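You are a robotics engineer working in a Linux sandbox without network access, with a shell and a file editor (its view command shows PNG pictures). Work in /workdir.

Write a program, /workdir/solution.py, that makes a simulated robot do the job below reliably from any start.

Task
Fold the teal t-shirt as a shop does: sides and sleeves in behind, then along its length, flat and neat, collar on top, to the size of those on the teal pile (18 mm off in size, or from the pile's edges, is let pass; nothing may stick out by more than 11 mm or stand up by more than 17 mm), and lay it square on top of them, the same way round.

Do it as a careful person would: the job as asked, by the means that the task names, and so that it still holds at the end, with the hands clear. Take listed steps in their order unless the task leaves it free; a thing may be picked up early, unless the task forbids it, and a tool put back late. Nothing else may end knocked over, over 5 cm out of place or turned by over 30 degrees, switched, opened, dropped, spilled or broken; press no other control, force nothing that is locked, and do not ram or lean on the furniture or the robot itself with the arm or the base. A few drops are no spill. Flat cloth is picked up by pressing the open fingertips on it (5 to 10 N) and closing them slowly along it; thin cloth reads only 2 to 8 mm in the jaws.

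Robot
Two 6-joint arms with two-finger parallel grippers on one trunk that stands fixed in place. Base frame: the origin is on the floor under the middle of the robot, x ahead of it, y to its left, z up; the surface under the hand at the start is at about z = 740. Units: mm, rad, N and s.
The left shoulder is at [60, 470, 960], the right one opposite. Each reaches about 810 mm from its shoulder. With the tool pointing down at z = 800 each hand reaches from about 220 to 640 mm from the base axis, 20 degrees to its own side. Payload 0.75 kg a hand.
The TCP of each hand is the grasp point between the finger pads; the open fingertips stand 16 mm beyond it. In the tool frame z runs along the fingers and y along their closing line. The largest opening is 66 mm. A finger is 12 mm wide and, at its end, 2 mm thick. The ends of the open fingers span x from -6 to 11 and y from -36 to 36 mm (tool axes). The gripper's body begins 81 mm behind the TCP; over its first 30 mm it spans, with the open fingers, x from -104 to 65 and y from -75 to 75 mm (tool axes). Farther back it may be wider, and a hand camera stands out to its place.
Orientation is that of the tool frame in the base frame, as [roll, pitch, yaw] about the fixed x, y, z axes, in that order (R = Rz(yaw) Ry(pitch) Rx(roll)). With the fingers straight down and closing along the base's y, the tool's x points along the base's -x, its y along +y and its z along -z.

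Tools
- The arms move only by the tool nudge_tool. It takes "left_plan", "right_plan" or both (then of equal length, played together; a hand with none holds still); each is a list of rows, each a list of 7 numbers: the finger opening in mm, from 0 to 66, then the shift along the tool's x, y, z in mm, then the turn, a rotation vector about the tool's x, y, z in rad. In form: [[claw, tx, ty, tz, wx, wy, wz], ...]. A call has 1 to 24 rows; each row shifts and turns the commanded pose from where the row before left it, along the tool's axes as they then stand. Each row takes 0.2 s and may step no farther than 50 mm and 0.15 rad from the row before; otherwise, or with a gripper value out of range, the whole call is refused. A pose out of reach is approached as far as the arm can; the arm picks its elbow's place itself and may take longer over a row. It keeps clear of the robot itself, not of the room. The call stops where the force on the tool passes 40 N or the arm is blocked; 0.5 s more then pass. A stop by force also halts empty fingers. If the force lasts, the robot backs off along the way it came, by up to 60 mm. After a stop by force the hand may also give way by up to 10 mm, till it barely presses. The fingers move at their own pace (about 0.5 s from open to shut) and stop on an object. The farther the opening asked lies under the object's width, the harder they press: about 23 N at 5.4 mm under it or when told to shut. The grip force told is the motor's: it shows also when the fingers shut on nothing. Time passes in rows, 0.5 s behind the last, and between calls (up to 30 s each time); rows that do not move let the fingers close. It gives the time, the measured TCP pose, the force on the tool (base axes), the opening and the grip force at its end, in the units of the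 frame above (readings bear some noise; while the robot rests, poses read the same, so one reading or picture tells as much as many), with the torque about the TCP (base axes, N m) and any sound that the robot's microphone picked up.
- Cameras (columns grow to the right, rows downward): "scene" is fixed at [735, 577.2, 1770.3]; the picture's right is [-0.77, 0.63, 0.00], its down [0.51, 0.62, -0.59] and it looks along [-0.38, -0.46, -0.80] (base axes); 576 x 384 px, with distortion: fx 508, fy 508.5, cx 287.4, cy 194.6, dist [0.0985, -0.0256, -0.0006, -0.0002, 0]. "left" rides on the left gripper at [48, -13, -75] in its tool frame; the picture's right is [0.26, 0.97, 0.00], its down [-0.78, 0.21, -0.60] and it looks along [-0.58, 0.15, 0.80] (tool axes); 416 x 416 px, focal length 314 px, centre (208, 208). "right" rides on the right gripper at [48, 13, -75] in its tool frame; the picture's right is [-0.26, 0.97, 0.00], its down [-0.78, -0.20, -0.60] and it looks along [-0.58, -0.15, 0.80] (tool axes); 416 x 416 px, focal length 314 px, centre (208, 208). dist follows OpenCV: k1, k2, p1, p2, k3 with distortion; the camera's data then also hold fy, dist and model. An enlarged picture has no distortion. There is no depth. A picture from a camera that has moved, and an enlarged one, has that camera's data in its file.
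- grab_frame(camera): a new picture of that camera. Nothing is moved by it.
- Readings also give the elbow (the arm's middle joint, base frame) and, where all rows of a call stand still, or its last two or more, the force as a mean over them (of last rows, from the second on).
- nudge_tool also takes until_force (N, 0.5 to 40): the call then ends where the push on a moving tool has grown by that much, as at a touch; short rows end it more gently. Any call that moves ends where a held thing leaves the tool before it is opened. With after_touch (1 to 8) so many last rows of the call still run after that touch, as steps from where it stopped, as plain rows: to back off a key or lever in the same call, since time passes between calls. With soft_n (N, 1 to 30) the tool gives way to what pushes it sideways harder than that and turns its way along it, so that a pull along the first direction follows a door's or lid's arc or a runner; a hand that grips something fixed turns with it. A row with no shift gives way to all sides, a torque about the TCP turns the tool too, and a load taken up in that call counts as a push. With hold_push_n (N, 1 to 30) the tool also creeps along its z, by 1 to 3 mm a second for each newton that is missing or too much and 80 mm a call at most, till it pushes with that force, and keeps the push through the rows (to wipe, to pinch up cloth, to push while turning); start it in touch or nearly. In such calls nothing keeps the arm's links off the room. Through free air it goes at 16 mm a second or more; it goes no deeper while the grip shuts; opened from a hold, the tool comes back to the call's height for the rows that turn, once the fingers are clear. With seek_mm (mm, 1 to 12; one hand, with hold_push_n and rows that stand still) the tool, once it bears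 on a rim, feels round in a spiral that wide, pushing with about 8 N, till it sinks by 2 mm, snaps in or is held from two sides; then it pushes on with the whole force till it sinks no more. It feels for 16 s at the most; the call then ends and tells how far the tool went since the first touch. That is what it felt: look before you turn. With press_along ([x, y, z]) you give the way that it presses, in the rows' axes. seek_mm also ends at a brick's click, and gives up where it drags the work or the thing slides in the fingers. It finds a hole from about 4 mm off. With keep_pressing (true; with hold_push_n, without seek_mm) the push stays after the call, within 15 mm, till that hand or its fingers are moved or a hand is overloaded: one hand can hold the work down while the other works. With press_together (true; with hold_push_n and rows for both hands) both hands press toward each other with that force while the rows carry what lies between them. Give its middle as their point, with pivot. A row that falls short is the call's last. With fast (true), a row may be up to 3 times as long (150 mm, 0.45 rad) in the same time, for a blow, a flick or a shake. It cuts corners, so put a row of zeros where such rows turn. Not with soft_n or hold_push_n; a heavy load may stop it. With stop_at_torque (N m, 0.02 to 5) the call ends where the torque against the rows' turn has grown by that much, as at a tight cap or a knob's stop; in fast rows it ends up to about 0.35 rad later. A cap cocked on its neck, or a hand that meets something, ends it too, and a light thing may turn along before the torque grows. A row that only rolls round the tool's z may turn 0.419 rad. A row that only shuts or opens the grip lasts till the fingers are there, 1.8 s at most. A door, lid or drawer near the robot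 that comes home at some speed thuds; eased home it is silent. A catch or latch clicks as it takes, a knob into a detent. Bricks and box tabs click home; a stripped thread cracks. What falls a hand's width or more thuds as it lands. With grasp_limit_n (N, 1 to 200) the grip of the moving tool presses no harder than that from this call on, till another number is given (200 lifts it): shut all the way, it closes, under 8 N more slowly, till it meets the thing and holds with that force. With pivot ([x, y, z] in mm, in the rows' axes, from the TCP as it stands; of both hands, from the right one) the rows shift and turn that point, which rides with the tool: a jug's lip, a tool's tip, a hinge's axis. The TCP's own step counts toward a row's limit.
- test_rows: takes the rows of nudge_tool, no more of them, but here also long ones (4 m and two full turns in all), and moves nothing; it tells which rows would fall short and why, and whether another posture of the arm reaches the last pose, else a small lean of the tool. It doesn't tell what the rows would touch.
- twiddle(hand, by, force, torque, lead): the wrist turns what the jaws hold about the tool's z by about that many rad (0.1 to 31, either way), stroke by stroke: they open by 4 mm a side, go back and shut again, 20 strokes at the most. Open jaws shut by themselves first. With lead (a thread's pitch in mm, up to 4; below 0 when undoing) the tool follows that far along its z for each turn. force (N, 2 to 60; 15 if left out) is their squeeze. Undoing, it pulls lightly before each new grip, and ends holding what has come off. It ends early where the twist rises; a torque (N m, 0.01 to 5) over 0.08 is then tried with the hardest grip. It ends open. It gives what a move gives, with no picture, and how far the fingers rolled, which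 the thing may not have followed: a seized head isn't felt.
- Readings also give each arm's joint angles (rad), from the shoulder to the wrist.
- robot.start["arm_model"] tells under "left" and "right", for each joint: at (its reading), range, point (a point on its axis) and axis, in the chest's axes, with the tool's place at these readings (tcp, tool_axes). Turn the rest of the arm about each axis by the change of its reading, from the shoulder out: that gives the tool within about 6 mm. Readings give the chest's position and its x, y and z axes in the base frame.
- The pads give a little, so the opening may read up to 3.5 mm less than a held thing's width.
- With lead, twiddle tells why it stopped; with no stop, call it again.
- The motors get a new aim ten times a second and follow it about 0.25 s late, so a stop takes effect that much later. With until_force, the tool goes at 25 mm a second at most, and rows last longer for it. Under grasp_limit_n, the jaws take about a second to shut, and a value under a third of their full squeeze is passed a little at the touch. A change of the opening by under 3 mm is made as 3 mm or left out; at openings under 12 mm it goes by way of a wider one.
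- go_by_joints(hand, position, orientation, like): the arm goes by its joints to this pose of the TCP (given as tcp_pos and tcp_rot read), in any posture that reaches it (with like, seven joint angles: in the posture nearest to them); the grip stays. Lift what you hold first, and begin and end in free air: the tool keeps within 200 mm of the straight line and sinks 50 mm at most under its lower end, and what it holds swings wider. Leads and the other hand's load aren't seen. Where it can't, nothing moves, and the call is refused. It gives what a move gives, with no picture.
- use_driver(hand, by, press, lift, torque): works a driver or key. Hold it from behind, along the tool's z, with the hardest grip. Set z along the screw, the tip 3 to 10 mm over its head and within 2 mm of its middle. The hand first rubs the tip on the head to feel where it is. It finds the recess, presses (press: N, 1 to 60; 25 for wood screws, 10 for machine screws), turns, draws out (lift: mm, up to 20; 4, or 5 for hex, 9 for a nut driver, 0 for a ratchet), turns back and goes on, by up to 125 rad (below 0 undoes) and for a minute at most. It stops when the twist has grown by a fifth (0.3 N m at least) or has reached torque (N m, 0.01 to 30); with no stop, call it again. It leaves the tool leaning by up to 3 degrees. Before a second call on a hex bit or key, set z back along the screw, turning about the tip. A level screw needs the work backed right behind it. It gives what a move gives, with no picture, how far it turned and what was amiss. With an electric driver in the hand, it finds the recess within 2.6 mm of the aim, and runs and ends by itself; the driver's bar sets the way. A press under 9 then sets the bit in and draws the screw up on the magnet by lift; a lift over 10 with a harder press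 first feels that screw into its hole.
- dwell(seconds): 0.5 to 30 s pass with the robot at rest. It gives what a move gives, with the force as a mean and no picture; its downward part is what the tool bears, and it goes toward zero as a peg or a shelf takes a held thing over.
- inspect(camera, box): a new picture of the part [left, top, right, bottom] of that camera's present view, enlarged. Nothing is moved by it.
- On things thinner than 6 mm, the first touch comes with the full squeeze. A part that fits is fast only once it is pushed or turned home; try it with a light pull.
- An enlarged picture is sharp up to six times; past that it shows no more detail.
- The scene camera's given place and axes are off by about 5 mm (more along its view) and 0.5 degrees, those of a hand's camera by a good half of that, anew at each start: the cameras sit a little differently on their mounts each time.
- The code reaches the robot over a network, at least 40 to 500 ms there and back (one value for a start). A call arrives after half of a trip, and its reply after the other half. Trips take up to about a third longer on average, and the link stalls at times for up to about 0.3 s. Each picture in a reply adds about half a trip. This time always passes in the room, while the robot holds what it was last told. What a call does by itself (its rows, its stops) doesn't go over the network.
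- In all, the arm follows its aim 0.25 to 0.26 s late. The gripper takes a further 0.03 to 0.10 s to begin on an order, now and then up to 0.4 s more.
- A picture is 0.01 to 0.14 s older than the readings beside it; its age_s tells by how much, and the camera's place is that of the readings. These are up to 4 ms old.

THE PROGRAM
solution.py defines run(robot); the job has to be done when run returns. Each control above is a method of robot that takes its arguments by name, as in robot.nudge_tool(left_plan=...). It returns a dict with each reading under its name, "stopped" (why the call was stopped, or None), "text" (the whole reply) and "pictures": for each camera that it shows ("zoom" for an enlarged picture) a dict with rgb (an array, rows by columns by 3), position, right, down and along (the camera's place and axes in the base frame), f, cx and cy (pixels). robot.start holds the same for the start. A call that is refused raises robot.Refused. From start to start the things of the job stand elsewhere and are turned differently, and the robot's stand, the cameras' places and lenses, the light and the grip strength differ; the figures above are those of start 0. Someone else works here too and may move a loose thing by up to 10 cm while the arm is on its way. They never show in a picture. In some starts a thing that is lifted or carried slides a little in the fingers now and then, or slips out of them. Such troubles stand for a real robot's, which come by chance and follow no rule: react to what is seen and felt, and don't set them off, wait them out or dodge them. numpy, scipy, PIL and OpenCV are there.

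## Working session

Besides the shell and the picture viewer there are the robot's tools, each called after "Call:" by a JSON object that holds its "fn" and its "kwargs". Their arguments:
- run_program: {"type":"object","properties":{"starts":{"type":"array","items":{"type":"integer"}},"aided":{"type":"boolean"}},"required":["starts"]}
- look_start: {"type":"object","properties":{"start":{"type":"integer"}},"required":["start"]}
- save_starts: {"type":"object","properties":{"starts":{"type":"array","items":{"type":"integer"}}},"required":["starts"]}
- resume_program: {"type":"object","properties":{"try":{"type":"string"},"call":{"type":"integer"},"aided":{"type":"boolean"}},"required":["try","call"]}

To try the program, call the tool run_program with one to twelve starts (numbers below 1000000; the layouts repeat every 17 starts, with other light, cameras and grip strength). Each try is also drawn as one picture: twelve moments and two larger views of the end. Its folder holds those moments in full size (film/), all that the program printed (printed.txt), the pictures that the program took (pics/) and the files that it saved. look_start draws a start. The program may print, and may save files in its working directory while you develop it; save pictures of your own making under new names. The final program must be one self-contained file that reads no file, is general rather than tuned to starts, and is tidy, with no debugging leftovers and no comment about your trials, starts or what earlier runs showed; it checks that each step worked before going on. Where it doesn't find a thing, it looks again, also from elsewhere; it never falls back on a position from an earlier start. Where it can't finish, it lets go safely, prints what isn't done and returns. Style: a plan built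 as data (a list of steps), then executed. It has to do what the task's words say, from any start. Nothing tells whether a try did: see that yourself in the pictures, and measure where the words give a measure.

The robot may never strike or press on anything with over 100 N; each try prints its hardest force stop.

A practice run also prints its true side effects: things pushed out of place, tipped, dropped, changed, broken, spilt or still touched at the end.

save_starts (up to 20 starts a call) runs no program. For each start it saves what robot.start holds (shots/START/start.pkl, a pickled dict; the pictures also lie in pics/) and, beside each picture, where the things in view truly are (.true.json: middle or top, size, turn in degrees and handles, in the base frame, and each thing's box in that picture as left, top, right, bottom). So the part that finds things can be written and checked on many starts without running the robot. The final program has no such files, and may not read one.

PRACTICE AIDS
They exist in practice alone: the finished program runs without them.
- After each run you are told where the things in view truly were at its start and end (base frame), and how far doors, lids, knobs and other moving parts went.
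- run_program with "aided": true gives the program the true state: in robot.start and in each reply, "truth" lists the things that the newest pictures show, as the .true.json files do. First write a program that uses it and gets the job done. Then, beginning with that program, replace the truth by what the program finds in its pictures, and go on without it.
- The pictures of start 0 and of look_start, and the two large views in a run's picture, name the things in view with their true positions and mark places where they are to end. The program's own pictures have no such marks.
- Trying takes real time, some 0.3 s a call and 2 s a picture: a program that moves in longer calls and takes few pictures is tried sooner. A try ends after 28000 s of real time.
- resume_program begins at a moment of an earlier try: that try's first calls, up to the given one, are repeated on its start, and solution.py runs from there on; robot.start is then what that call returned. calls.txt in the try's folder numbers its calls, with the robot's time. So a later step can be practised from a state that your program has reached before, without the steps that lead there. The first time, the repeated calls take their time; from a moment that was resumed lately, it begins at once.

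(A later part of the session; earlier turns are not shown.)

```bash
cd /workdir; cat d2/e11.py
```

```text
def spread(a,robot,V):
    views=survey(a); draw(views,'m0.png'); MEM['pile']=pile_of(views[1::2])
    heap=max(Map(views[-6:]).pieces(),key=lambda p:middle_of(p)[1]); tip,out=tip_of(heap,way(1.57))
    a.move(left=look('left',[tip[0]-60,tip[1]+50,1020],tip),right=look('right',[380,-330,1100],[420,-100]))
    v=a.view('left'); tip,out=tip_of(shirt_in([v],tip),way(1.57))
    take(a,'left',tip,out,20)
    a.move(left=[a.aim('left',150)+pose([-20,-40,0]),hp('left',[350,-50,1200]),hp('left',[320,-110,1355])])
    a.move(left=[hp('left',[320,-110,1300]),hp('left',[340,60,1235]),hp('left',[380,220,1110]),hp('left',[400,390,960])],step=45,
           right=[a.aim('right')]*2+[look('right',[380,-250,1080],[400,-60]),look('right',[360,-130,1080],[380,-30])])
    v=a.view('right'); c=corners(robot); tip,out=tip_of(shirt_in([v],np.array([390,100])),way(-1.57)); draw([v],'m1.png',pts=c+[tip],box=BX)
    take(a,'right',tip,out,24)
    w=245; cy=115
    two=lambda x,z:dict(left=hp('left',[x,cy+w,z]),right=hp('right',[x,cy-w,z]))
    a.move(**path(dict(left=hp('left',[380,350,1080]),right=a.aim('right',150)),two(330,1190),two(280,1160),two(290,1110),two(420,1040),two(590,870)))
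    a.move(gaps={'right':OPEN},right=[a.aim('right'),a.aim('right'),a.aim('right',100)+pose([-30,0,0]),look('right',[350,-110,1130],[380,10])])
    v=a.view('right'); c=corners(robot); tip,out=tip_of(shirt_in([v],np.array([450,50])),way(np.pi+0.35)); draw([v],'m2.png',pts=c+[tip],box=BX)
    take(a,'right',tip,out,20)
    w=V['sleeves']/2; y0=V['y0']
    def both(x,h,w,tilt=0.3,yaw=1.57): return {k:fingers_at(k,np.array([x,y0+s*w]),h,-s*yaw,np.array([0,-s*tilt])) for k,s in SIDE.items()}
    a.move(**path(dict(left=hp('left',[500,280,1020],-0.9),right=a.aim('right',230)+pose([0,-80,0])),both(380,470,w-20),both(250,460,w)))
    a.move(**path(both(250,400,w),both(400,290,w),both(560,120,w),both(625,25,w)))
    release(a); views,c=overview(a,'m4.png',robot,-1)
    m=shirt_in(views,np.array([450,0])); tips={k:tip_of(m,unit([-1,s]))[0] for k,s in SIDE.items()}
    log('HEM',tips,np.linalg.norm(tips['left']-tips['right']))
    line=unit(tips['left']-tips['right']); inward=-across(line)
    spots={k:tips[k]+inward*V['hd']-s*line*14 for k,s in SIDE.items()}
    a.pinch(V['hw'],**{k:grip(k,spots[k],line,-s*1.57) for k,s in SIDE.items()})
    w=np.linalg.norm(spots['left']-spots['right'])/2+2; y0=0
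    a.move(**path(both(340,170,w-4),both(480,380,w),both(620,485,w),both(725,475,w)),rest=2)
    y0=4; ps=[both(665,425,w),both(570,360,w),both(470,280,w)]; y0=10; ps+=[both(370,175,w),both(295,80,w)]; y0=14
    a.move(**path(*ps,both(265,30,w)))
    a.move(step=25,**both(254,V['hemlow'],w,0.15))
    release(a,gap=V['hw']+14,shift={k:(-V['hw']/2,0) for k in HANDS})
    return overview(a,'m5.png',robot)[0]
class Pair:
    def __init__(s,a):
        s.q={h:a.where(h) for h in HANDS}; p={h:(q[:3]+FINGERTIP*axes(q)[:,2])[:2] for h,q in s.q.items()}
        s.c=(p['left']+p['right'])/2; s.D=np.linalg.norm(p['left']-p['right']); s.h=np.pi/2+wrap(angle_of(p['left']-p['right'])-np.pi/2); log('PAIR',s.c,s.D,s.h)
    def __call__(s,c,heading,height,lean=0.,along=(0.,0.),extra=3.,keep=0.):
        d=way(heading); n=-across(d)
        return {h:fingers_at(h,np.asarray(c,float)+d*sg*(s.D+extra)/2,height,s.q[h][5]+heading-s.h,n*lean-d*sg*al+keep*s.q[h][3:5]) for (h,sg),al in zip(SIDE.items(),along)}
def let_go(a,out,gap,wipe):
    k=[(0.4,0.1),(0.8,0.35),(1,0.7),(1,1)]
    a.play({h:[(a.command_for(h,a.aim(h)+pose([*out*wipe*t,0])),gap*g) for g,t in k] for h in HANDS})
    a.move(**{h:[a.aim(h,40),a.aim(h,130)] for h in HANDS})
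def sides(a,robot,V,views):
    m=shirt_in(views,np.array([450,0])); O,u,W0=frame_of(m); W=V['W']; w=V['sw']; log('FRAME',O,u,W0)
    p,q=ends_on(m,O-across(u)*W/2,u); log('LINE',p,q)
    a.move(right=look('right',[480,-330,1100],[600,-100]))
    grab(a,'left',p+u*V['end'],u,w,0.); grab(a,'right',q-u*(V['end']+3),u,w,0.)
    P=Pair(a); X=V['X']+w/2; Y=V['Y']; H=np.pi/2
    a.move(**path(P(P.c+[3,10],P.h,70,keep=1),P(P.c+[5,45],P.h-0.3,180,keep=0.5),P((490,0),H+0.77,300),P((600,Y-25),H+0.25,385),P((X+375,Y),H,372)),rest=3)
    lean,wipe=V['rel'][0]
    a.move(step=38,**path(*[P((X+dx,Y),H,h,lean,(0,-0.4*(dx<200))) for dx,h in ((330,315),(255,240),(195,165),(160,125),(95,70),(50,35))]))
    a.move(step=25,**path(P((X+14,Y),H,15,lean,(0,-.4)),P((X,Y),H,V['low'],lean,(0,-.4)))); a.settle(**P((X,Y),H,V['low'],lean,(0,-.4)))
    let_go(a,np.array([-1.,0]),w+4,wipe)
    views,c=overview(a,'f0.png',robot,1,Y); m=shirt_in(views,np.array([450,Y]))
    O=np.array([X,Y]); u=np.array([0.,1.]); f=np.polyfit(*side_line(m,O,u,1,-170,170),1); O=O+across(u)*f[1]; u=way(angle_of(u)+np.arctan(f[0])); n=-across(u)
    p,q=ends_on(m,O+n*W,u); log('LINE',O,u,p,q,np.median(side_line(m,O,u,-1,20,170)[1]))
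    a.pinch(w,left=grip('left',q-u*V['end'],u,-1.57),right=grip('right',p+u*(V['end']+3),u,1.57))
    P=Pair(a); lean,wipe=V['rel'][1]; H=P.h; at_=lambda dx,h,l=0.:P(P.c+n*(dx-w/2+3),H,h,l)
    a.move(step=35,**path(at_(-10,45),at_(-50,105),at_(-105,148),at_(-145,158)),rest=2)
    a.move(step=28,**path(*[at_(dx,h,-lean) for dx,h in ((-140,125),(-95,72),(-50,36),(-14,16),(0,V['low']))])); a.settle(**at_(0,V['low'],-lean))
    let_go(a,n,w+4,wipe)
    return overview(a,'f1.png',robot,-1,Y)[0]
def box_of(robot,state):
    p=robot.start['pictures']['scene']; d=at(state[:2],40)-p['position']; x,y=np.array([d@p['right'],d@p['down']])/(d@p['along'])*p['f']+[p['cx'],p['cy']]
    x,y=np.clip(x,80,495),np.clip(y,70,313); return [int(x-80),int(y-70),int(x+80),int(y+70)]
def length(a,robot,V,views):
    Y=V['Y']; m=shirt_in(views,np.array([400,Y])); O=middle_of(m); u=np.array([0.,1.])
    for _ in range(2):
        F=[np.polyfit(*side_line(m,O,u,s,-170,170),1) for s in (1,-1)]; f=(F[0]+F[1])/2; O=O+across(u)*f[1]; u=way(angle_of(u)+np.arctan(f[0]))
    lo,hi=np.percentile((MAP[m]-O)@u,[0.15,99.5]); n=-across(u); log('STRIP',O,u,F,lo,hi)
    near,far=ends_on(m,O+u*(lo+V['chest']),n); w=V['lw']; top=0.; state=np.array([450.,0.,0.])
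    pc,pu=MEM['pile']; home,_=see_pile(a,robot,np.array([*pc,angle_of(pu)]),name='p0.png'); MEM['home']=home; goal=np.array([V['px'],Y+V['py'],0.25])
    fetch=lambda:slide(a,robot,home,goal,np.array([0.5,1,70]),0.2,36.,'pf')
    if V['pile']: state=fetch(); top=41.
    a.move(right=look('right',[330,-250,1100],[400,-100]))
    grab(a,'left',far-n*V['inset'],n,w,-3.14)
    p=near+n*V['inset']; yaw=angle_of(n)
    for off,lean in ((0,.45),(.15,.45),(.3,.45),(.4,.5),(.5,.55),(.7,.6)):
        q=leaning('right',p,yaw+off,lean)
        if reaches('right',q+pose([0,0,30])): break
    a.pinch(w,right=q); P=Pair(a); P.q['right'][5]-=off; pu=way(state[2]); H=np.pi/2+state[2]; al=(0.3,0.12); end=state[:2]-pu*(V['chest']/2-w/2)
    a.move(step=35,**path(P(P.c-u*V['peel']*0.2,P.h,60,keep=1),P(P.c-u*V['peel']*0.7,P.h,170,keep=1),P(P.c-u*V['peel'],P.h+0.2,262,keep=0.5,along=(0.1,0.2))))
    a.move(step=35,**path(P((P.c-u*V['peel']+end+pu*250)/2,(P.h+0.2+H)/2,top+265,along=al),P(end+pu*255,H,top+250,along=al)),rest=3)
    lean,wipe=V['rel'][2]
    a.move(step=30,**path(*[P(end+pu*dx,H,top+h,lean,al) for dx,h in ((215,205),(150,140),(80,72),(35,36),(8,20),(0,V['plow']))])); a.settle(**P(end,H,top+V['plow'],lean,al))
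    let_go(a,-pu,w+4,min(wipe,24))
    a.move(left=[a.aim('left',60)+pose([30,120,0]),hp('left',[380,200,1050])],right=[a.aim('right',100)+pose([80,0,0],a.aim('right')[3:5]*-1),above('right',state[:2])]); v=a.view('right'); c=corners(robot)
    draw([v],'g0.png',top+16,zoom=3,box=np.array([*(state[:2]-190),*(state[:2]+190)]),pts=c,polys=[[state[:2]+spin(np.array(k)*[122,107.5],state[2]) for k in ((1,1),(1,-1),(-1,-1),(-1,1))]])
    cv2.imwrite('h0.png',robot.inspect(camera='scene',box=box_of(robot,state))['pictures']['zoom']['rgb'][...,::-1])
    if V['pile']:
        slide(a,robot,state,home,np.array([1,1,120]),0.45,50.,'pr'); corners(robot)
def run(robot):
    a=Arms(robot); t=shirt_of(robot.start); L=layout(t); MEM['L']=L
    order=[0,1,3,4,5,6,7,9,11,13,15,16]; n=order.index(L); R=[(0.35,14),(0.,36),(0.35,36),(0.,0)]
    V=dict(y0={7:15,11:25,5:-25,6:-25,15:-40}.get(L,0),sleeves=450,hw=32.,hd=17,hemlow=(6,-3)[n%2],W=216,sw=(30.,38.)[n//6],end=(11,18)[n//3%2],X=295,Y=(105,125)[n//2%2] if n%2 else 50,low=(9,14)[n//4%2],
           rel=(R[n%4],R[(n+n//4+1)%4],R[n//2%3]),chest=240,lw=(34.,46.)[n//2%2],inset=(16,28)[n%3==0],peel=(150,0)[n%3==1],pile=n%2==1,px=390,py=-392,plow=(15,22)[n//6])
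    log('layout',L,V)
    try: length(a,robot,V,sides(a,robot,V,spread(a,robot,V)))
    except Trouble as e: print('trouble',e)
```

```bash
cd /workdir; cat d2/f_help.py d2/g_pile.py
```

```text
OVER=[((340,215,1260),(340,100),1.57),((450,215,1230),(610,100),1.57)]
SURVEY=[((300,250,1250),(450,200),-2.4),((330,300,1150),(480,250),0),((450,250,1050),(500,300),0),((330,520,1200),(480,560),0),
        ((400,500,1250),(450,520),1.7),((330,330,1250),(480,200),1.57)]+OVER
SIDE={'left':1,'right':-1}; OTHER={'left':'right','right':'left'}
def look(hand,eye,target,down=1.57):
    return looking(hand,np.array(eye,float),at(target,0),way(down*SIDE[hand]))
def sweep(a,poses,dy=0):
    views=[]
    for eye,target,down in poses:
        a.move(gaps=dict(left=OPEN,right=OPEN),**{h:look(h,np.array(eye)*[1,s,1]+[0,dy,0],np.array(target)*[1,s]+[0,dy],down) for h,s in SIDE.items()})
        views+=[a.view(h) for h in HANDS]
    return views
def survey(a):
    views=sweep(a,SURVEY)
    for reach in (70,16): log(a.calibration.fit(views,reach))
    return views
def hp(hand,p,yaw=None,tilt=0.4):
    az=azimuth(hand,p); return pose(p,way(az)*tilt,az if yaw is None else yaw)
def path(*ps): return {h:[p[h] for p in ps] for h in ps[0]}
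def grip(hand,xy,ridge,yaw_near=None,height=0.):
    for off in (0,.25,-.25,.5,-.5,.8,-.8,1.2,-1.2):
        q=pinch_pose(hand,xy,way(angle_of(ridge)+off),height,yaw_near=yaw_near)
        if q is not None: break
    log('TAKE',hand,xy.round(),ridge.round(2),off)
    if q is None: raise Trouble('out of reach')
    return q
def leaning(hand,xy,yaw,lean,height=0.):
    q=pose(at(xy,height),way(yaw)*lean,yaw); q[:3]-=FINGERTIP*axes(q)[:,2]; log('TAKE',hand,xy.round(),yaw,lean); return q
def grab(a,hand,xy,ridge,width=44.,yaw_near=None):
    a.pinch(width,**{hand:grip(hand,xy,ridge,yaw_near)})
    if not a.holds(hand): log('EMPTY')
    return xy
def take(a,hand,tip,out,depth,width=44.): return grab(a,hand,tip-out*depth,out,width)
def shirt_in(views,near):
    m=Map(views); return min(m.pieces(),key=lambda p:np.linalg.norm(MAP[p]-near,axis=1).min())
def corners(robot):
    t=tell(robot,('scene','left','right')); return [np.array(c[:2]) for c in t['own_corners']+[t['neck']]]
BX=np.array([170,-340,770,340])
def overview(a,name,robot,order=1,dy=0):
    views=sweep(a,OVER[::order],dy); c=corners(robot); draw(views,name,zoom=2,box=BX+[0,dy,0,dy],pts=c); return views,c
def release(a,hands=HANDS,gap=44.,shift=None):
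    sh={h:pose([*(shift or {}).get(h,(0,0)),0]) for h in hands}
    a.play({h:[(a.command_for(h,a.aim(h)+sh[h]*k/3),gap*k/3) for k in (1,2,3,3)] for h in hands})
    a.move(**{h:[a.aim(h,40),a.aim(h,125)] for h in hands})
def rect(mask):
    c,size,ang=cv2.minAreaRect(outline_of(mask).astype('f4')); u=way(np.radians(ang))
    if size[0]<size[1]: u=across(u)
    return np.array(c),u,max(size),min(size)
def pile_of(views):
    m=Map(views,36.); p=min(m.pieces(),key=lambda p:middle_of(p)[1]); c,u,l,w=rect(p); pr=p&~m.teal
    if pr.any() and (middle_of(pr)-c)@u>0: u=-u
    log('PILE',c.round(),u.round(2),l,w); return c,u
def side_line(mask,O,u,s,lo,hi):
    P=outline_of(mask)-O; pu,pv=P@u,P@across(u)*s
    U=np.arange(lo,hi,8.); E=np.array([pv[np.abs(pu-x)<4].max() if (np.abs(pu-x)<4).any() else np.nan for x in U]); k=~np.isnan(E)
    return U[k],E[k]*s
def frame_of(mask):
    c=middle_of(mask); u=np.array([1.,0.])
    for _ in range(3):
        O=c+u*np.percentile((MAP[mask]-c)@u,1)
        F=[np.polyfit(*side_line(mask,O,u,s,70,270),1) for s in (1,-1)]; f=(F[0]+F[1])/2
        c=O+u*170+across(u)*np.polyval(f,170); u=way(angle_of(u)+np.arctan(f[0]))
    return c-u*170,u,np.polyval(F[0]-F[1],170)
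def ends_on(mask,p,d):
    P=MAP[mask]-p; t=(P@d)[np.abs(P@across(d))<6]; return p+d*np.percentile(t,0.3),p+d*np.percentile(t,99.7)
def above(hand,xy,z=1270.):
    d=way(azimuth(hand,xy)); return looking(hand,np.array([*xy,z]),at(xy+d*165,0),-d)
HALF=np.array([120.,107.]); GYRE=88.
def spin(v,a): return np.stack([v[...,0]*np.cos(a)-v[...,1]*np.sin(a),v[...,0]*np.sin(a)+v[...,1]*np.cos(a)],-1)
def slid(state,heading,bend,travel):
    """The pile's place and angle after it went that far along an arc."""
    w=bend*travel; chord=travel*np.sinc(w/2/np.pi); d=state[2]+heading+w/2
    return np.stack([state[0]+chord*np.cos(d),state[1]+chord*np.sin(d),state[2]+w],-1)
def pusher(state,face,spot,back,height,lean,flip=0):
    n=way(state[2]+face*np.pi/2); xy=state[:2]-n*(HALF[face%2]+8+back)+across(n)*spot
    az=azimuth('right',xy); yaw=angle_of(n); yaw+=flip*np.pi
    return xy,height,az+wrap(yaw-az),n*lean
def best_push(state,goal,weights,lean):
    skew,share,travel=np.meshgrid(np.linspace(-.5,.5,21),np.linspace(-1,1,31),np.arange(6.,480,4),indexing='ij'); options=[]
    for face in range(4):
        spot=share*(HALF[1-face%2]-48); bend=(-HALF[face%2]*np.sin(skew)-spot*np.cos(skew))/GYRE**2
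        end=slid(state,face*np.pi/2+skew,bend,travel); off=end-goal; off[...,:2]=spin(off[...,:2],-goal[2])
        cost=np.linalg.norm(off*weights,axis=-1)+6*np.abs(skew); k=np.unravel_index(cost.argmin(),cost.shape)
        states=slid(state,face*np.pi/2+skew[k],bend[k],np.linspace(0,travel[k],2+int(travel[k]/25)))
        if all(np.linalg.norm(pusher(s,face,spot[k],30,0,0)[0]-SHOULDER['right'][:2])<640 for s in states[[0,-1]]): options.append((cost[k],face,spot[k],states))
    return min(options,key=lambda o:o[0])
def see_pile(a,robot,near,height=36.,name=None):
    a.move(gaps=dict(right=OPEN),right=above('right',near[:2])); v=a.view('right'); slabs(robot)
    m=Map([v],height); p=min(m.pieces(20000),key=lambda p:np.linalg.norm(middle_of(p)-near[:2])); c,u,l,w=rect(p)
    ang=near[2]+(angle_of(u)-near[2]+np.pi/4)%(np.pi/2)-np.pi/4; log('PILE',c.round(),round(ang,3),l,w)
    if name: draw([v],name,height,zoom=2,box=np.array([*(near[:2]-200),*(near[:2]+200)]))
    return np.array([*c,ang]),max(l,w)
def slide(a,robot,state,goal,weights,lean,height,tag,tries=4):
    for n in range(tries):
        off=state-goal; off[:2]=spin(off[:2],-goal[2]); err=np.linalg.norm(off*weights); cost,face,spot,states=best_push(state,goal,weights,lean)
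        log('PUSH',state.round(2),goal.round(2),round(err),'->',round(cost),face,spot,states[-1].round(2))
        if err<12 or cost>err-5: break
        q=lambda s,back,h,flip=0:fingers_at('right',*pusher(s,face,spot,back,h,lean,flip))
        if max(abs(joints('right',q(s,28,11))[5]) for s in states)>2.6: q=lambda s,back,h:fingers_at('right',*pusher(s,face,spot,back,h,lean,1))
        first=q(state,28,11); a.move(right=[q(state,40,170),q(state,28,22)]); a.settle(right=first)
        qs=np.array([q(s,0,11) for s in states]); qs[:,5]=first[5]+wrap(qs[:,5]-first[5]); qs[:,2]+=a.aim('right')[2]-first[2]
        a.move(step=26,right=qs); a.settle(right=qs[-1]-pose([0,0,qs[-1][2]-first[2]]))
        n_=way(states[-1][2]+face*np.pi/2); a.move(right=[a.aim('right',4)-pose([*n_*30,0]),a.aim('right',130)-pose([*n_*40,0])])
        state,size=see_pile(a,robot,states[-1],height,f'{tag}{n}.png')
        if size>275: log('MERGED'); state=states[-1]; break
    return state
```

```bash
cd /workdir; cat d2/c_view.py d2/d_shape.py d2/dev.py d2/z_resume.py; cat g.py; cat /tmp/m/t.py; cat mock.py; cat r.py
```

```text
CELL = 2.
CORNER = np.array([100., -900.])
MAP_SHAPE = (420, 760)
FINGER_OUTLINES = ([(0, 95), (126, 92), (126, 156), (0, 382)], [(308, 141), (416, 204), (416, 416), (328, 416), (285, 190)])
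TABLE_TINT = np.array([0.35, -0.4])


def place_of(cells):
    return CORNER + CELL * np.asarray(cells, float)


def cell_of(xy):
    return (np.asarray(xy, float) - CORNER) / CELL


MAP = place_of(np.moveaxis(np.indices(MAP_SHAPE), 0, -1)).astype(np.float32)


def disc(radius):
    size = 2 * int(round(radius / CELL)) + 1
    return cv2.getStructuringElement(cv2.MORPH_ELLIPSE, (size, size))


def grown(mask, radius):
    return cv2.dilate(mask.astype(np.uint8), disc(radius)) > 0


def shrunk(mask, radius):
    return cv2.erode(mask.astype(np.uint8), disc(radius), borderValue=0) > 0


def blurred(image, sigma, mask=None):
    if mask is None:
        return cv2.GaussianBlur(image.astype(np.float32), (0, 0), sigma)
    return blurred(image * mask, sigma) / (blurred(mask, sigma) + 1e-4)


class View:
    """A picture of a hand's camera, with its colours as red and blue against green, and its light."""

    def __init__(self, hand, picture, q):
        self.hand, self.joints, self.read_tcp = hand, joints(hand, q), q[:3]
        self.eye = np.array(picture['position'], float)
        self.rot = np.column_stack([picture[k] for k in ('right', 'down', 'along')]).astype(float)
        self.mount = axes(q).T @ (self.eye - q[:3]), axes(q).T @ self.rot
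        self.focal, self.centre = float(picture['f']), np.array([picture['cx'], picture['cy']], float) - 0.5
        self.rgb = np.asarray(picture['rgb'])  # DEV
        clear = np.ones(picture['rgb'].shape[:2], np.uint8)
        for outline in FINGER_OUTLINES:
            cv2.fillPoly(clear, [np.array(outline, np.int32)], 0)
        self.clear = clear if hand == 'left' else clear[:, ::-1].copy()
        logs = np.log(blurred(np.asarray(picture['rgb']), 0.7) + 4)
        self.colours = np.dstack([logs[..., 0] - logs[..., 1], logs[..., 2] - logs[..., 1], logs[..., 1]])
        brown = (self.clear > 0) & (np.abs(self.colours[..., :2] - TABLE_TINT).max(2) < 0.17) & (logs[..., 1] > 3.9)
        if brown.mean() > 0.08:
            self.colours[..., :2] -= (np.median(self.colours[brown, :2], axis=0) - TABLE_TINT).astype(np.float32)

    def pixels(self, xy, height=0.):
        d = (xy - self.eye[:2]).astype(np.float32) @ self.rot[:2].astype(np.float32)
        d += ((TABLE + height - self.eye[2]) * self.rot[2]).astype(np.float32)
        return np.where(d[..., 2:] > 1, d[..., :2] / np.maximum(d[..., 2:], 1) * self.focal + self.centre, -9).astype(np.float32)

    def rays(self, xy):
        pixels = self.pixels(xy)
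        return np.column_stack([(pixels - self.centre) / self.focal, np.ones(len(pixels))])

    def from_above(self, height=0.):
        """Red, blue and light as maps of the plane at that height, and where the maps are filled."""
        pixels = self.pixels(MAP, height)
        colours = cv2.remap(self.colours, pixels, None, cv2.INTER_LINEAR, borderMode=cv2.BORDER_REPLICATE)
        steep = np.linalg.norm(MAP - self.eye[:2].astype(np.float32), axis=2) < 1.5 * (self.eye[2] - TABLE - height)
        return (*cv2.split(colours), (cv2.remap(self.clear, pixels, None, cv2.INTER_NEAREST) > 0) & steep)


def is_table(red, blue):
    return (np.abs(red - TABLE_TINT[0]) < 0.13) & (np.abs(blue - TABLE_TINT[1]) < 0.2)


def is_card(red, blue, light):
    return (red < -0.05) & (blue > -0.06) & (light > 4.2)


def is_teal(red, blue):
    return (red < 0.05) & (blue < -0.1 - 0.4 * np.maximum(red + 0.15, 0)) & (blue > -0.6)


def marks_of(view):
    """Scratches on the table and creases in flat card as a map, and the cells where they stand out."""
    red, blue, light, seen = view.from_above()
    fine = light - 3.2 - cv2.medianBlur(np.clip(light * 100 - 320, 0, 255).astype(np.uint8), 11).astype(np.float32) / 100
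    marks = np.zeros(MAP_SHAPE, np.float32)
    for flat, sign in ((is_table(red, blue), 1), (is_card(red, blue, light), -1)):
        flat = shrunk(grown(flat & seen, 4), 12)
        if flat.sum() > 500:
            relief = (fine - blurred(fine, 5, flat)) * sign
            marks += np.clip(relief / (1.48 * np.median(np.abs(relief[flat]))) - 1, 0, 7) * flat
    strength = cv2.cornerMinEigenVal(marks, 5)
    cells = np.argwhere((strength == cv2.dilate(strength, disc(14))) & (strength > 0.15))
    return marks, cells[np.argsort(-strength[tuple(cells.T)])[:50]], seen


def matches(a, b, reach, half=12):
    """Pairs of places on the maps of two views that show the same marks."""
    span, found = half + int(reach / CELL), []
    wide_a, wide_b = np.pad(a[0], span), np.pad(b[0], span)
    for i, j in a[1][b[2][tuple(a[1].T)]]:
        patch = wide_a[i + span - half:i + span + half + 1, j + span - half:j + span + half + 1]
        window = wide_b[i:i + 2 * span + 1, j:j + 2 * span + 1]
        energy = cv2.boxFilter(window ** 2, -1, patch.shape, normalize=False)[half:-half, half:-half]
        score = cv2.matchTemplate(window, patch, cv2.TM_CCORR) / np.sqrt((energy + 20) * ((patch ** 2).sum() + 20))
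        u, v = np.unravel_index(score.argmax(), score.shape)
        if score[u, v] > 0.5 and 0 < min(u, v) and max(u, v) < len(score) - 1:
            peak = [(s[0] - s[2]) / (2 * (s[0] - 2 * s[1] + s[2]) - 1e-9) for s in (score[u - 1:u + 2, v], score[u, v - 1:v + 2])]
            found.append([i, j, i + u + peak[0] + half - span, j + v + peak[1] + half - span])
    found = np.array(found, np.float32).reshape(-1, 2, 2)
    if len(found) >= 5:
        fit, good = cv2.estimateAffine2D(found[:, 0].copy(), found[:, 1].copy(), ransacReprojThreshold=2.2)
        if fit is not None and good.sum() >= 5 and np.abs(fit[:, :2] - np.eye(2)).max() < 0.25:
            return place_of(found[good[:, 0] > 0])
    return found[:0]


class Calibration:
    """Each arm's joint offsets and camera mount, found from marks that several views have in common."""
    SPREAD = np.array([*np.radians([1., .6, .6, 3., 2., 2., .3, .3, .3]), 2., 2., 2.])

    def __init__(self):
        self.values = np.zeros((2, 12))

    def offsets(self, hand):
        return (self.values[HANDS.index(hand)] * self.SPREAD)[:6]

    def cameras(self, views, values):
        own = values[[HANDS.index(v.hand) for v in views]] * self.SPREAD
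        tcp, rot = tool_at(np.array([SHOULDER[v.hand] for v in views]), np.array([v.joints for v in views]) + own[:, :6])
        eye = tcp + np.einsum('nij,nj->ni', rot, np.array([v.mount[0] for v in views]) + own[:, 9:])
        return tcp, eye, rot @ turn(own[:, 6:9]) @ np.array([v.mount[1] for v in views])

    def correct(self, views):
        for view, _, eye, rot in zip(views, *self.cameras(views, self.values)):
            view.eye, view.rot = eye, rot

    def fit(self, views, reach):
        """Refines the values and returns, for each hand, how many marks agree with them."""
        marks, owners, rays = [marks_of(v) for v in views], [], []
        for a in range(len(views)):
            for b in range(a):
                found = matches(marks[a], marks[b], reach)
                owners += [(a, b)] * len(found)
                rays += list(zip(views[a].rays(found[:, 0]), views[b].rays(found[:, 1])))
        if not owners:
            return dict.fromkeys(HANDS, 0)
        owners, rays, read = np.array(owners), np.array(rays), np.array([v.read_tcp for v in views])

        def misfit(values, loose):
            tcp, eye, rot = self.cameras(views, values.reshape(2, 12))
            ray, eye = np.einsum('nkij,nkj->nki', rot[owners], rays), eye[owners]
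            hit = eye[..., :2] + ray[..., :2] * (TABLE + 0.5 - eye[..., 2:]) / ray[..., 2:]
            gap = hit[:, 0] - hit[:, 1]
            gap = gap / np.sqrt(1 + np.linalg.norm(gap, axis=1, keepdims=True) / loose) / loose ** 0.5
            return np.concatenate([gap.ravel(), values, (tcp - read).ravel() / 15])

        for loose in (6., 1.):
            result = optimize.least_squares(misfit, self.values.ravel(), args=(loose,), loss='soft_l1', max_nfev=12)
            self.values = result.x.reshape(2, 12)
        self.correct(views)
        agree = np.linalg.norm(result.fun[:2 * len(owners)].reshape(-1, 2), axis=1) < 1.3
        log('  calib', len(owners), agree.sum(), np.degrees(self.offsets('left')).round(1), np.degrees(self.offsets('right')).round(1))  # DEV
        return {h: int(np.isin(owners[agree], [k for k, v in enumerate(views) if v.hand == h]).any(1).sum()) for h in HANDS}


class Map:
    """What several views show of the plane at one height, each place taken from the steepest view."""

    def __init__(self, views, height=0.):
        self.red, self.blue, self.light, weights = (np.zeros(MAP_SHAPE, np.float32) for _ in range(4))
        for view in views:
            red, blue, light, seen = view.from_above(height)
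            off = np.linalg.norm(MAP - view.eye[:2].astype(np.float32), axis=2)
            weight = seen / (off + 0.35 * (view.eye[2] - TABLE))
            better = weight > weights
            for ours, new in ((self.red, red), (self.blue, blue), (self.light, light), (weights, weight)):
                ours[better] = new[better]
        self.seen = weights > 0
        self.teal = grown(shrunk(self.seen & is_teal(self.red, self.blue) & (self.light < 5.45), 4), 4)
        self.cloth = ndimage.binary_fill_holes(shrunk(grown(self.teal, 6), 6))

    def pieces(self, least=6000.):
        """The masks of the separate pieces of cloth, the largest first."""
        count, labels, stats, _ = cv2.connectedComponentsWithStats(self.cloth.astype(np.uint8))
        order = sorted(range(1, count), key=lambda k: -stats[k, 4])
        pieces = [labels == k for k in order if stats[k, 4] * CELL ** 2 > least]
        return [piece for piece in pieces if np.median(self.red[piece]) < -0.12]


def outline_of(mask):
    contours = cv2.findContours(mask.astype(np.uint8), cv2.RETR_EXTERNAL, cv2.CHAIN_APPROX_NONE)[0]
    return place_of(max(contours, key=len)[:, 0, ::-1])


def middle_of(mask):
    return MAP[mask].mean(0).astype(float)


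def tip_of(mask, toward):
    """Where the cloth reaches farthest that way, and the way that it points there."""
    outline = outline_of(mask)
    reach = outline @ toward
    tip = outline[reach > reach.max() - 3].mean(0)
    near = MAP[mask & (np.linalg.norm(MAP - tip.astype(np.float32), axis=2) < 45)]
    return tip, unit(tip - near.mean(0))


import pickle, time
def log(*a):
    with open('log.txt','a') as f: print(*a,file=f)
CENTRES=[(481,137),(368,-62),(354,35),(353,-45),(352,-45),(439,-117),(393,-25),(523,88),(456,96),(423,118),(534,77),(432,64),(552,118),(475,42),(473,42),(490,-160),(544,92)]
BOX=[(433,480),(333,380),(333,480),(333,380),(333,380),(383,330),(383,330),(433,530),(433,430),(433,480),(433,530),(433,480),(433,480),(383,430),(383,430),(433,280),(433,480)]
def layout(t): return int(np.argmin(np.linalg.norm(np.array(CENTRES)-t['centre'][:2],axis=1)))
MEM={}; RESUME=[]
def restore(a):
    r=a.robot.start
    if r['time_s']<1: return False
    st=min(RESUME,key=lambda e:np.abs(np.array(e['pos'])-[r[h+'_tcp_pos'] for h in HANDS]).sum()+abs(e['t']-r['time_s']))
    log('RESTORE',st['t'],r['time_s'],st['pos'],[r[h+'_tcp_pos'] for h in HANDS])
    a.calibration.values=np.array(st['cal']); MEM.update(st['mem'])
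    if st.get('cmd'): a.command={h:np.array(v) for h,v in st['cmd'].items()}; a.gap=dict(st['gap'])
    return True
def note_move(s,tracks,off):
    r=s.reading
    with open('states.pkl','ab') as f: pickle.dump(dict(t=r['time_s'],pos=[list(r[h+'_tcp_pos']) for h in HANDS],cal=s.calibration.values.tolist(),cmd={h:v.tolist() for h,v in s.command.items()},gap=dict(s.gap),mem=MEM),f)
    log(' t',r['time_s'],r['stopped'] or '','SHORT' if off>=60 else '',*[f"| {h[0]} {s.where(h)[:3].round(0)} {s.where(h)[3:].round(2)} err {(s.read(h)-s.command[h])[:3].round(0)} F {r[h+'_ft_force']} gap {r[h+'_finger_gap']}" for h in tracks])
KEPT=[]
def keep_view(v):
    KEPT.append({k:x for k,x in v.__dict__.items() if k not in ('colours','clear')})
    with open('views.pkl','ab') as f: pickle.dump(KEPT[-1],f)
    log('  view',len(KEPT)-1,v.hand)
def shirt_of(r):
    for t in r.get('truth') or []:
        if t['name']=='teal t-shirt': return t
def tell(robot,cams=('scene','left','right')):
    for c in cams:
        t=shirt_of(robot.grab_frame(camera=c))
        if t:
            log('  TRUTH',{k:t[k] for k in t if k not in ('name','box','handles')}); return t
def slabs(robot,cams=('right',)):
    for c in cams:
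        for t in robot.grab_frame(camera=c).get('truth') or []:
            if t['name']=='folded teal t-shirt': log('  SLAB',{k:t[k] for k in t if k not in ('name','box','handles')})
def draw(views,name=None,height=0.,pts=(),polys=(),box=None,zoom=1):
    out=np.zeros(MAP_SHAPE+(3,),'u1'); W=np.zeros(MAP_SHAPE)
    for v in views:
        seen=v.from_above(height)[3]; w=seen/(np.linalg.norm(MAP-v.eye[:2],axis=2)+0.35*(v.eye[2]-TABLE))
        im=cv2.remap(np.ascontiguousarray(v.rgb),v.pixels(MAP,height),None,cv2.INTER_LINEAR); b=w>W; out[b]=im[b]; W[b]=w[b]
    out=cv2.resize(out,None,fx=zoom,fy=zoom,interpolation=cv2.INTER_CUBIC)
    c=lambda p:tuple(int(round((t+.5)*zoom-.5)) for t in cell_of(p[:2])[::-1])
    for x in range(200,900,100):
        for y in range(-800,600,100): cv2.circle(out,c((x,y)),1 if y and x!=400 else 2,(255,255,0),-1)
    for k,p in enumerate(pts): cv2.circle(out,c(p),3,[(255,0,0),(255,0,255),(0,0,255),(255,255,255)][k%4],1)
    for k,P in enumerate(polys): cv2.polylines(out,[np.array([c(p) for p in P],'i4')],True,[(255,0,0),(255,0,255),(0,0,255)][k%3],1)
    if box is not None:
        (i0,j0),(i1,j1)=(np.clip(cell_of(b),0,None).astype(int)*zoom for b in (box[:2],box[2:])); out=out[i0:i1,j0:j1]
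    out=np.ascontiguousarray(out[::-1,::-1])
    if name: cv2.imwrite(name,out[...,::-1])
    return out
import base64,zlib
RESUME+=pickle.loads(zlib.decompress(base64.b64decode(b'eJxrYJkaz8QABrFTNGqnaPQwlkxxdwhblgYCPcwF+cVTgBJA5NvJ6M3u+50pFcR2Z/Jq/P//v28Kc2pqD3NyYg5UkfsBhlP8SWbNs9ztnx9+PJ9dqsd9/6vavzcXO7a62//5U6zN/EHB3f5D0rYk5iPv3O0/p223FOg46b7/mfrsN7O7u933P2X7WsRgqeZuf+LN/GdCIvfc9z/I96t6f+uD+/7HGvcfXGdfADRw0nd3a2dFkEPc7c8+2dO6pEvKff/DKT98an47udtf/bzuZbfbeff9F7WWN9kmnXa3//qneCkby133/Y9miMwTuG7qvv/6own5KwI2uO9vlpyn5+yR727vwP98et7KO0Brznn+j7x+zn3/j6aNuybzPnS333ha93H2Tn2QT3NTc6fUTulh9JnizVBcCgyuDCZ3h9AGcPihBFYTozc/LLA8oYGVhh5Y+598mXNMf3mOu/25a9cWZczwdd//4ceUEznLvIEi8rmVkwWALrwRHnkmb5+Lu/2vm1G3pyX1ue+/dpV3udvdmUCn2nV4S71qdLc/vFypTLLmqvv+X/w1P6dxMLnvP1gRcrOT96K7/b6zm493m5aAA2v/Jf0JaVmNj9z3X0hoZ+ztNna3fxMaFf75dKX7/tWeiautv3xy3//cx4kt9Wie+/4/ztOuTHjK4m7/JGMRl8XNNnf7aTf9f+1/c8h9/7r7ad+Wm01zt3+0sjdwRc8p9/1XcoUvJ3ZHue8/bf/zt7rQHURgZfB68xaXpuoBADIWJpA=')))
import sys,cv2,numpy as np,os
run=sys.argv[1]; starts=sys.argv[2].split(','); names=sys.argv[3].split(','); H=int(sys.argv[4]) if len(sys.argv)>4 else 300
rows=[]
for s in starts:
    row=[]
    for n in names:
        im=cv2.imread(f'/workdir/runs/{run}_start{s}/{n}.png')
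        if im is None: continue
        if im.shape[:2]==(420,760): im=im[70:390,90:500]
        im=cv2.resize(im,(im.shape[1]*H//im.shape[0],H),interpolation=cv2.INTER_AREA); cv2.putText(im,f'{s} {n}',(3,12),0,0.45,(0,255,255)); row.append(im)
    if row: rows.append(np.hstack(row))
cols=int(sys.argv[5]) if len(sys.argv)>5 else 1
W=max(r.shape[1] for r in rows); rows=[np.pad(r,((0,0),(0,W-r.shape[1]),(0,0))) for r in rows]
while len(rows)%cols: rows.append(rows[0]*0)
cv2.imwrite('/tmp/a.png',np.vstack([np.hstack(rows[k:k+cols]) for k in range(0,len(rows),cols)]))
import sys; sys.path.insert(0,'/workdir')
import solution as S, mock, os, numpy as np
X,Y=S.MAP[...,0],S.MAP[...,1]
HOME={0:(518,-534,-.14),1:(455,-520,.55),3:(415,-638,-.42),4:(391,-682,.52),5:(423,-674,-.23),6:(375,-698,.3),7:(401,-412,-.25),9:(509,-528,-.1),11:(449,-387,-.42),13:(455,-571,-.35),15:(532,-600,.5),16:(495,-508,.54)}
tip0=S.tip_of
for st in map(int,sys.argv[1].split(',')):
    if os.path.exists('log.txt'): os.remove('log.txt')
    flat=(X>236)&(X<706-abs(Y-12)*0.25)&(abs(Y-12)<169)
    tips=[((534,273),(0.2,1)),((534,273),(0.2,1)),((370,-30),(-.3,-1)),((370,10),(-1,-.2)),((300,169),(0,0)),((300,-169),(0,0))]
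    S.tip_of=lambda m,t:(lambda x:(np.array(x[0],float),S.unit(x[1])))(tips.pop(0)) if tips else tip0(m,t)
    cur=[flat]
    def draw(v,name=None,*a,box=None,**k):
        if name in('f0.png','f1.png'):
            y=(box[1]+box[3])/2; cur[0]=(X>295)&(X<(571 if name=='f0.png' else 510))&(Y<y+222)&(Y>y-250+abs(X-402)*0.25)
    S.draw=draw; S.Map.pieces=lambda s,*a:cur; h=HOME[st]; S.pile_of=lambda v:(np.array(h[:2],float),S.way(h[2]))
    def see(a,robot,near,*k,**kw): a.move(gaps=dict(right=66.),right=S.above('right',near[:2])); return near,240
    S.see_pile=see
    S.corners=lambda r:[np.array(p,float) for p in ((235,-150),(235,150),(565,250),(565,-250),(670,0))]
    m=mock.Mock(st,S,None); print(st); S.run(m); print(m.t); os.system('grep PUSH log.txt')
"""kinematic dry run: checks row limits and reach"""
import sys, pickle, numpy as np, importlib, os
from scipy.spatial.transform import Rotation as Rot
np.set_printoptions(suppress=True,precision=2,linewidth=200)
class Mock:
    class Refused(Exception): pass
    def __init__(s,start,sol,truths):
        s.start=pickle.load(open(f'/workdir/shots/{start}/start.pkl','rb')); s.sol=sol; s.truths=truths; s.t=0
        import json,glob
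        tr=[]
        for f in glob.glob(f'/workdir/shots/{start}/pics/*.true.json'):
            j=json.load(open(f)); tr+= j if isinstance(j,list) else j.get('things',[])
        s.start['truth']=tr
        s.p={h:(np.array(s.start[h+'_tcp_pos'],float),Rot.from_euler('xyz',s.start[h+'_tcp_rot']).as_matrix()) for h in ('left','right')}; s.g={'left':66,'right':66}; s.j={}
    def reading(s):
        r={'time_s':round(s.t,1),'stopped':None,'text':'','pictures':{}}
        for h,(p,R) in s.p.items():
            r[h+'_tcp_pos']=list(p); r[h+'_tcp_rot']=list(Rot.from_matrix(R).as_euler('xyz')); r[h+'_ft_force']=[0,0,0]; r[h+'_finger_gap']=max(2.7,s.g[h])
        return r
    def nudge_tool(s,left_plan=None,right_plan=None,**kw):
        for h,pl in (('left',left_plan),('right',right_plan)):
            if pl is None: continue
            assert 1<=len(pl)<=24; n=len(pl)
            for r in pl:
                assert np.linalg.norm(r[1:4])<=50 and np.linalg.norm(r[4:])<=0.15 and 0<=r[0]<=66,r
                p,R=s.p[h]; s.p[h]=(p+R@r[1:4],R@Rot.from_rotvec(r[4:]).as_matrix()); s.g[h]=r[0]
                q=s.sol.pose_of(h,*s.p[h]); j=s.sol.joints(h,q)
                if j is None or j[2]<0.3 or j[1]>1.2217 or abs(j[5])>3.05 or j[4]>2.19 or abs(j[3])>3.05: print('  UNREACH t',round(s.t,1),h,q.round(2),None if j is None else j.round(2))
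                elif h in s.j and np.abs(j-s.j[h]).max()>0.5: print('  JUMP t',round(s.t,1),h,q.round(2),s.j[h].round(2),j.round(2))
                if j is not None: s.j[h]=j
        s.t+=0.2*n+0.7; r=s.reading()
        if 'hold_push_n' in kw:
            h='left' if left_plan else 'right'; s.p[h]=(s.p[h][0]-[0,0,10],s.p[h][1])
        return r
    def inspect(s,camera,box): return {'pictures':{'zoom':{'rgb':np.zeros((9,9,3),'u1')}}}
    def grab_frame(s,camera):
        if camera=='scene': return {'truth':[dict(name='teal t-shirt',centre=[0,0,0])],'pictures':{}}
        p,R=s.p[camera]; c,A=s.sol.CAMERA[camera]; u,_,v=np.linalg.svd(A); C=R@u@v
        return {'pictures':{camera:dict(rgb=np.zeros((416,416,3),'u1')+100,position=p+R@c,right=C[:,0],down=C[:,1],along=C[:,2],f=314.5,cx=208,cy=208)}}
"""r.py RUNDIR:CALL ... -> d2/z_resume.py ; with one arg and no call lists moves"""
import sys,pickle,base64,zlib
def load(f):
    out=[]
    with open(f,'rb') as h:
        while True:
            try: out.append(pickle.load(h))
            except EOFError: return out
if __name__=='__main__':
    res=[]
    for a in sys.argv[1:]:
        d,c=a.split(':'); t=[float(l.split()[1]) for l in open(f'runs/{d}/calls.txt') if l.split()[0]==c][0]
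        st=[s for s in load(f'runs/{d}/states.pkl') if s['t']<=t+0.05][-1]; print(d,c,t,st['t']); res.append(st)
    open('d2/z_resume.py','w').write("import base64,zlib\nRESUME+=pickle.loads(zlib.decompress(base64.b64decode(%r)))\n"%base64.b64encode(zlib.compress(pickle.dumps(res))))
```

```bash
cd /workdir; ls; ls runs | tail -30; ls runs/014_start0; cat runs/014_start13/printed.txt | head -150
```

```text
__pycache__
b.sh
d2
dev
g.py
gaps.py
ld.py
mk.sh
mock.py
mont.py
pics
r.py
runs
shots
solution.py
start0
012_start2
012_start4
012_start5
012_start6
012_start7
012_start9
013_start0
013_start1
013_start11
013_start13
013_start15
013_start16
013_start3
013_start4
013_start5
013_start6
013_start7
013_start9
014_start0
014_start1
014_start11
014_start13
014_start15
014_start16
014_start3
014_start4
014_start5
014_start6
014_start7
014_start9
calls.txt
f0.png
f1.png
film
film.png
g0.png
h0.png
log.txt
m0.png
m1.png
m2.png
m4.png
m5.png
p0.png
pics
printed.txt
solution.py
states.pkl
views.pkl
trouble a hand fell short of its aim
```

```bash
cd /workdir; python3 g.py 014 0,4,6,7,9,13 m5,f0,f1,g0 270; cp /tmp/a.png /tmp/b.png; grep -h "TRUTH\|SLAB" runs/014_start13/log.txt | tail -12; cat shots/0/pics/*scene*.true.json
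```

```text
  TRUTH {'centre': [479.0, 16.0, 744.0], 'corners': [[227.0, -161.0, 742.0], [628.0, -193.0, 745.0], [641.0, 210.0, 749.0], [230.0, 187.0, 748.0]], 'top_z': 762.0, 'own_corners': [[230.0, 187.0, 748.0], [227.0, -161.0, 742.0], [592.0, -154.0, 745.0], [601.0, 184.0, 741.0]], 'lies_open': 0.92, 'neck': [697.0, 14.0, 742.0]}
  TRUTH {'centre': [423.0, 97.0, 745.0], 'corners': [[274.0, 343.0, 752.0], [282.0, -100.0, 748.0], [674.0, -8.0, 743.0], [562.0, 354.0, 745.0]], 'top_z': 766.0, 'own_corners': [[555.0, 357.0, 751.0], [336.0, 345.0, 745.0], [426.0, -32.0, 742.0], [667.0, -15.0, 744.0]], 'lies_open': 0.79, 'neck': [404.0, -123.0, 742.0]}
  TRUTH {'centre': [397.0, 95.0, 748.0], 'corners': [[286.0, 347.0, 749.0], [285.0, -104.0, 748.0], [500.0, -104.0, 753.0], [509.0, 348.0, 748.0]], 'top_z': 769.0, 'own_corners': [[469.0, 350.0, 745.0], [350.0, 345.0, 745.0], [429.0, -31.0, 741.0], [439.0, -21.0, 741.0]], 'lies_open': 0.56, 'neck': [406.0, -126.0, 742.0]}
  SLAB {'centre': [456.0, -570.0, 771.0], 'size': [215.0, 244.0, 21.0], 'yaw': -110.0, 'tilt': 0, 'foot_top_z': [761.0, 781.0]}
  SLAB {'centre': [466.0, -568.0, 750.0], 'size': [215.0, 244.0, 21.0], 'yaw': -112.0, 'tilt': 0, 'foot_top_z': [738.0, 762.0]}
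  SLAB {'centre': [403.0, -282.0, 771.0], 'size': [215.0, 244.0, 21.0], 'yaw': -75.0, 'tilt': 0, 'foot_top_z': [761.0, 781.0]}
  SLAB {'centre': [417.0, -281.0, 750.0], 'size': [215.0, 244.0, 21.0], 'yaw': -77.0, 'tilt': 0, 'foot_top_z': [738.0, 762.0]}
  TRUTH {'centre': [409.0, -286.0, 791.0], 'corners': [[280.0, -217.0, 796.0], [312.0, -414.0, 789.0], [534.0, -386.0, 758.0], [488.0, -145.0, 762.0]], 'top_z': 818.0, 'own_corners': [[487.0, -155.0, 756.0], [534.0, -386.0, 758.0], [484.0, -321.0, 792.0], [473.0, -193.0, 793.0]], 'lies_open': 0.33, 'neck': [526.0, -273.0, 787.0]}
  SLAB {'centre': [414.0, -545.0, 771.0], 'size': [215.0, 244.0, 21.0], 'yaw': -124.0, 'tilt': 0, 'foot_top_z': [761.0, 781.0]}
  SLAB {'centre': [425.0, -543.0, 750.0], 'size': [215.0, 244.0, 21.0], 'yaw': -119.0, 'tilt': 0, 'foot_top_z': [738.0, 762.0]}
  SLAB {'centre': [414.0, -545.0, 771.0], 'size': [215.0, 244.0, 21.0], 'yaw': -124.0, 'tilt': 0, 'foot_top_z': [761.0, 781.0]}
  SLAB {'centre': [425.0, -543.0, 750.0], 'size': [215.0, 244.0, 21.0], 'yaw': -119.0, 'tilt': 0, 'foot_top_z': [738.0, 762.0]}
{"time_s": 0.0, "things": [{"name": "teal t-shirt", "centre": [481.0, 137.0, 766.0], "corners": [[354.0, 152.0, 745.0], [438.0, 10.0, 769.0], [601.0, 127.0, 743.0], [524.0, 280.0, 748.0]], "top_z": 820.0, "own_corners": [[422.0, 136.0, 746.0], [464.0, 170.0, 742.0], [478.0, 102.0, 741.0], [534.0, 273.0, 747.0]], "lies_open": 0.2, "neck": [533.0, 158.0, 742.0], "box": [203, 231, 299, 346]}, {"name": "blue card box right side", "centre": [433.0, 361.0, 741.0], "moves": "turns", "axis": [-1.0, 0.0, 0.0], "pivot": [433.0, 384.0, 741.0], "now": 0.0, "shut_open": [90.0, 0.0], "box": [301, 318, 369, 381]}, {"name": "blue card box right front ear", "centre": [331.0, 361.0, 741.0], "handles": [[309.0, 365.0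, 741.0]], "moves": "turns", "axis": [0.0, 1.0, 0.0], "pivot": [360.0, 360.0, 741.0], "now": -0.0, "shut_open": [90.0, 0.0], "box": [354, 306, 388, 333]}, {"name": "blue card box right back ear", "centre": [532.0, 361.0, 741.0], "handles": [[551.0, 365.0, 741.0]], "moves": "turns", "axis": [0.0, -1.0, 0.0], "pivot": [506.0, 360.0, 741.0], "now": 0.0, "shut_open": [90.0, 0.0], "box": [285, 364, 315, 390]}, {"name": "blue card box", "centre": [433.0, 480.0, 741.0], "size": [193.0, 153.0, 3.0], "yaw": -90.0, "tilt": 0, "foot_top_z": [740.0, 743.0], "box": [315, 334, 424, 391]}, {"name": "blue card box front wall", "centre": [334.0, 480.0, 741.0], "moves": "turns", "axis": [0.0, 1.0, 0.0], "pivot": [357.0, 480.0, 741.0], "now": -0.0, "shut_open": [90.0, 0.0], "box": [370, 320, 454, 391]}, {"name": "blue card box wall top", "centre": [308.0, 480.0, 741.0], "moves": "turns", "axis": [0.0, 1.0, 0.0], "pivot": [312.0, 480.0, 741.0], "now": -0.0, "shut_open": [90.0, 0.0], "box": [386, 319, 459, 391]}, {"name": "blue card box inner wall", "centre": [283.0, 480.0, 741.0], "handles": [[268.0, 480.0, 741.0]], "moves": "turns", "axis": [0.0, 1.0, 0.0], "pivot": [305.0, 480.0, 741.0], "now": 0.0, "shut_open": [90.0, 0.0], "box": [388, 309, 473, 392]}, {"name": "blue card box back wall", "centre": [532.0, 480.0, 741.0], "moves": "turns", "axis": [0.0, -1.0, 0.0], "pivot": [510.0, 480.0, 741.0], "now": -0.0, "shut_open": [90.0, 0.0], "box": [307, 382, 321, 390]}, {"name": "blue card box right lid wing", "centre": [629.0, 371.0, 741.0], "handles": [[639.0, 359.0, 741.0]], "moves": "turns", "axis": [-1.0, 0.0, 0.0], "pivot": [626.0, 388.0, 741.0], "now": 0.0, "shut_open": [90.0, 0.0]}, {"name": "blue card box left side", "centre": [433.0, 599.0, 741.0], "moves": "turns", "axis": [1.0, 0.0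, 0.0], "pivot": [433.0, 577.0, 741.0], "now": 0.0, "shut_open": [90.0, 0.0]}, {"name": "blue card box lid", "centre": [626.0, 480.0, 741.0], "moves": "turns", "axis": [0.0, -1.0, 0.0], "pivot": [555.0, 480.0, 741.0], "now": 0.0, "shut_open": [90.0, 0.0]}, {"name": "blue card box left front ear", "centre": [331.0, 599.0, 741.0], "handles": [[309.0, 590.0, 741.0]], "moves": "turns", "axis": [0.0, 1.0, 0.0], "pivot": [360.0, 600.0, 741.0], "now": -0.0, "shut_open": [90.0, 0.0]}, {"name": "blue card box left back ear", "centre": [532.0, 599.0, 741.0], "handles": [[551.0, 590.0, 741.0]], "moves": "turns", "axis": [0.0, -1.0, 0.0], "pivot": [506.0, 600.0, 741.0], "now": 0.0, "shut_open": [90.0, 0.0]}]}[ WARN:0@0.103] global loadsave.cpp:275 findDecoder imread_('/workdir/runs/014_start4/g0.png'): can't open/read file: check file path/integrity
[ WARN:0@0.145] global loadsave.cpp:275 findDecoder imread_('/workdir/runs/014_start6/g0.png'): can't open/read file: check file path/integrity
[ WARN:0@0.226] global loadsave.cpp:275 findDecoder imread_('/workdir/runs/014_start9/f1.png'): can't open/read file: check file path/integrity
[ WARN:0@0.226] global loadsave.cpp:275 findDecoder imread_('/workdir/runs/014_start9/g0.png'): can't open/read file: check file path/integrity
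```

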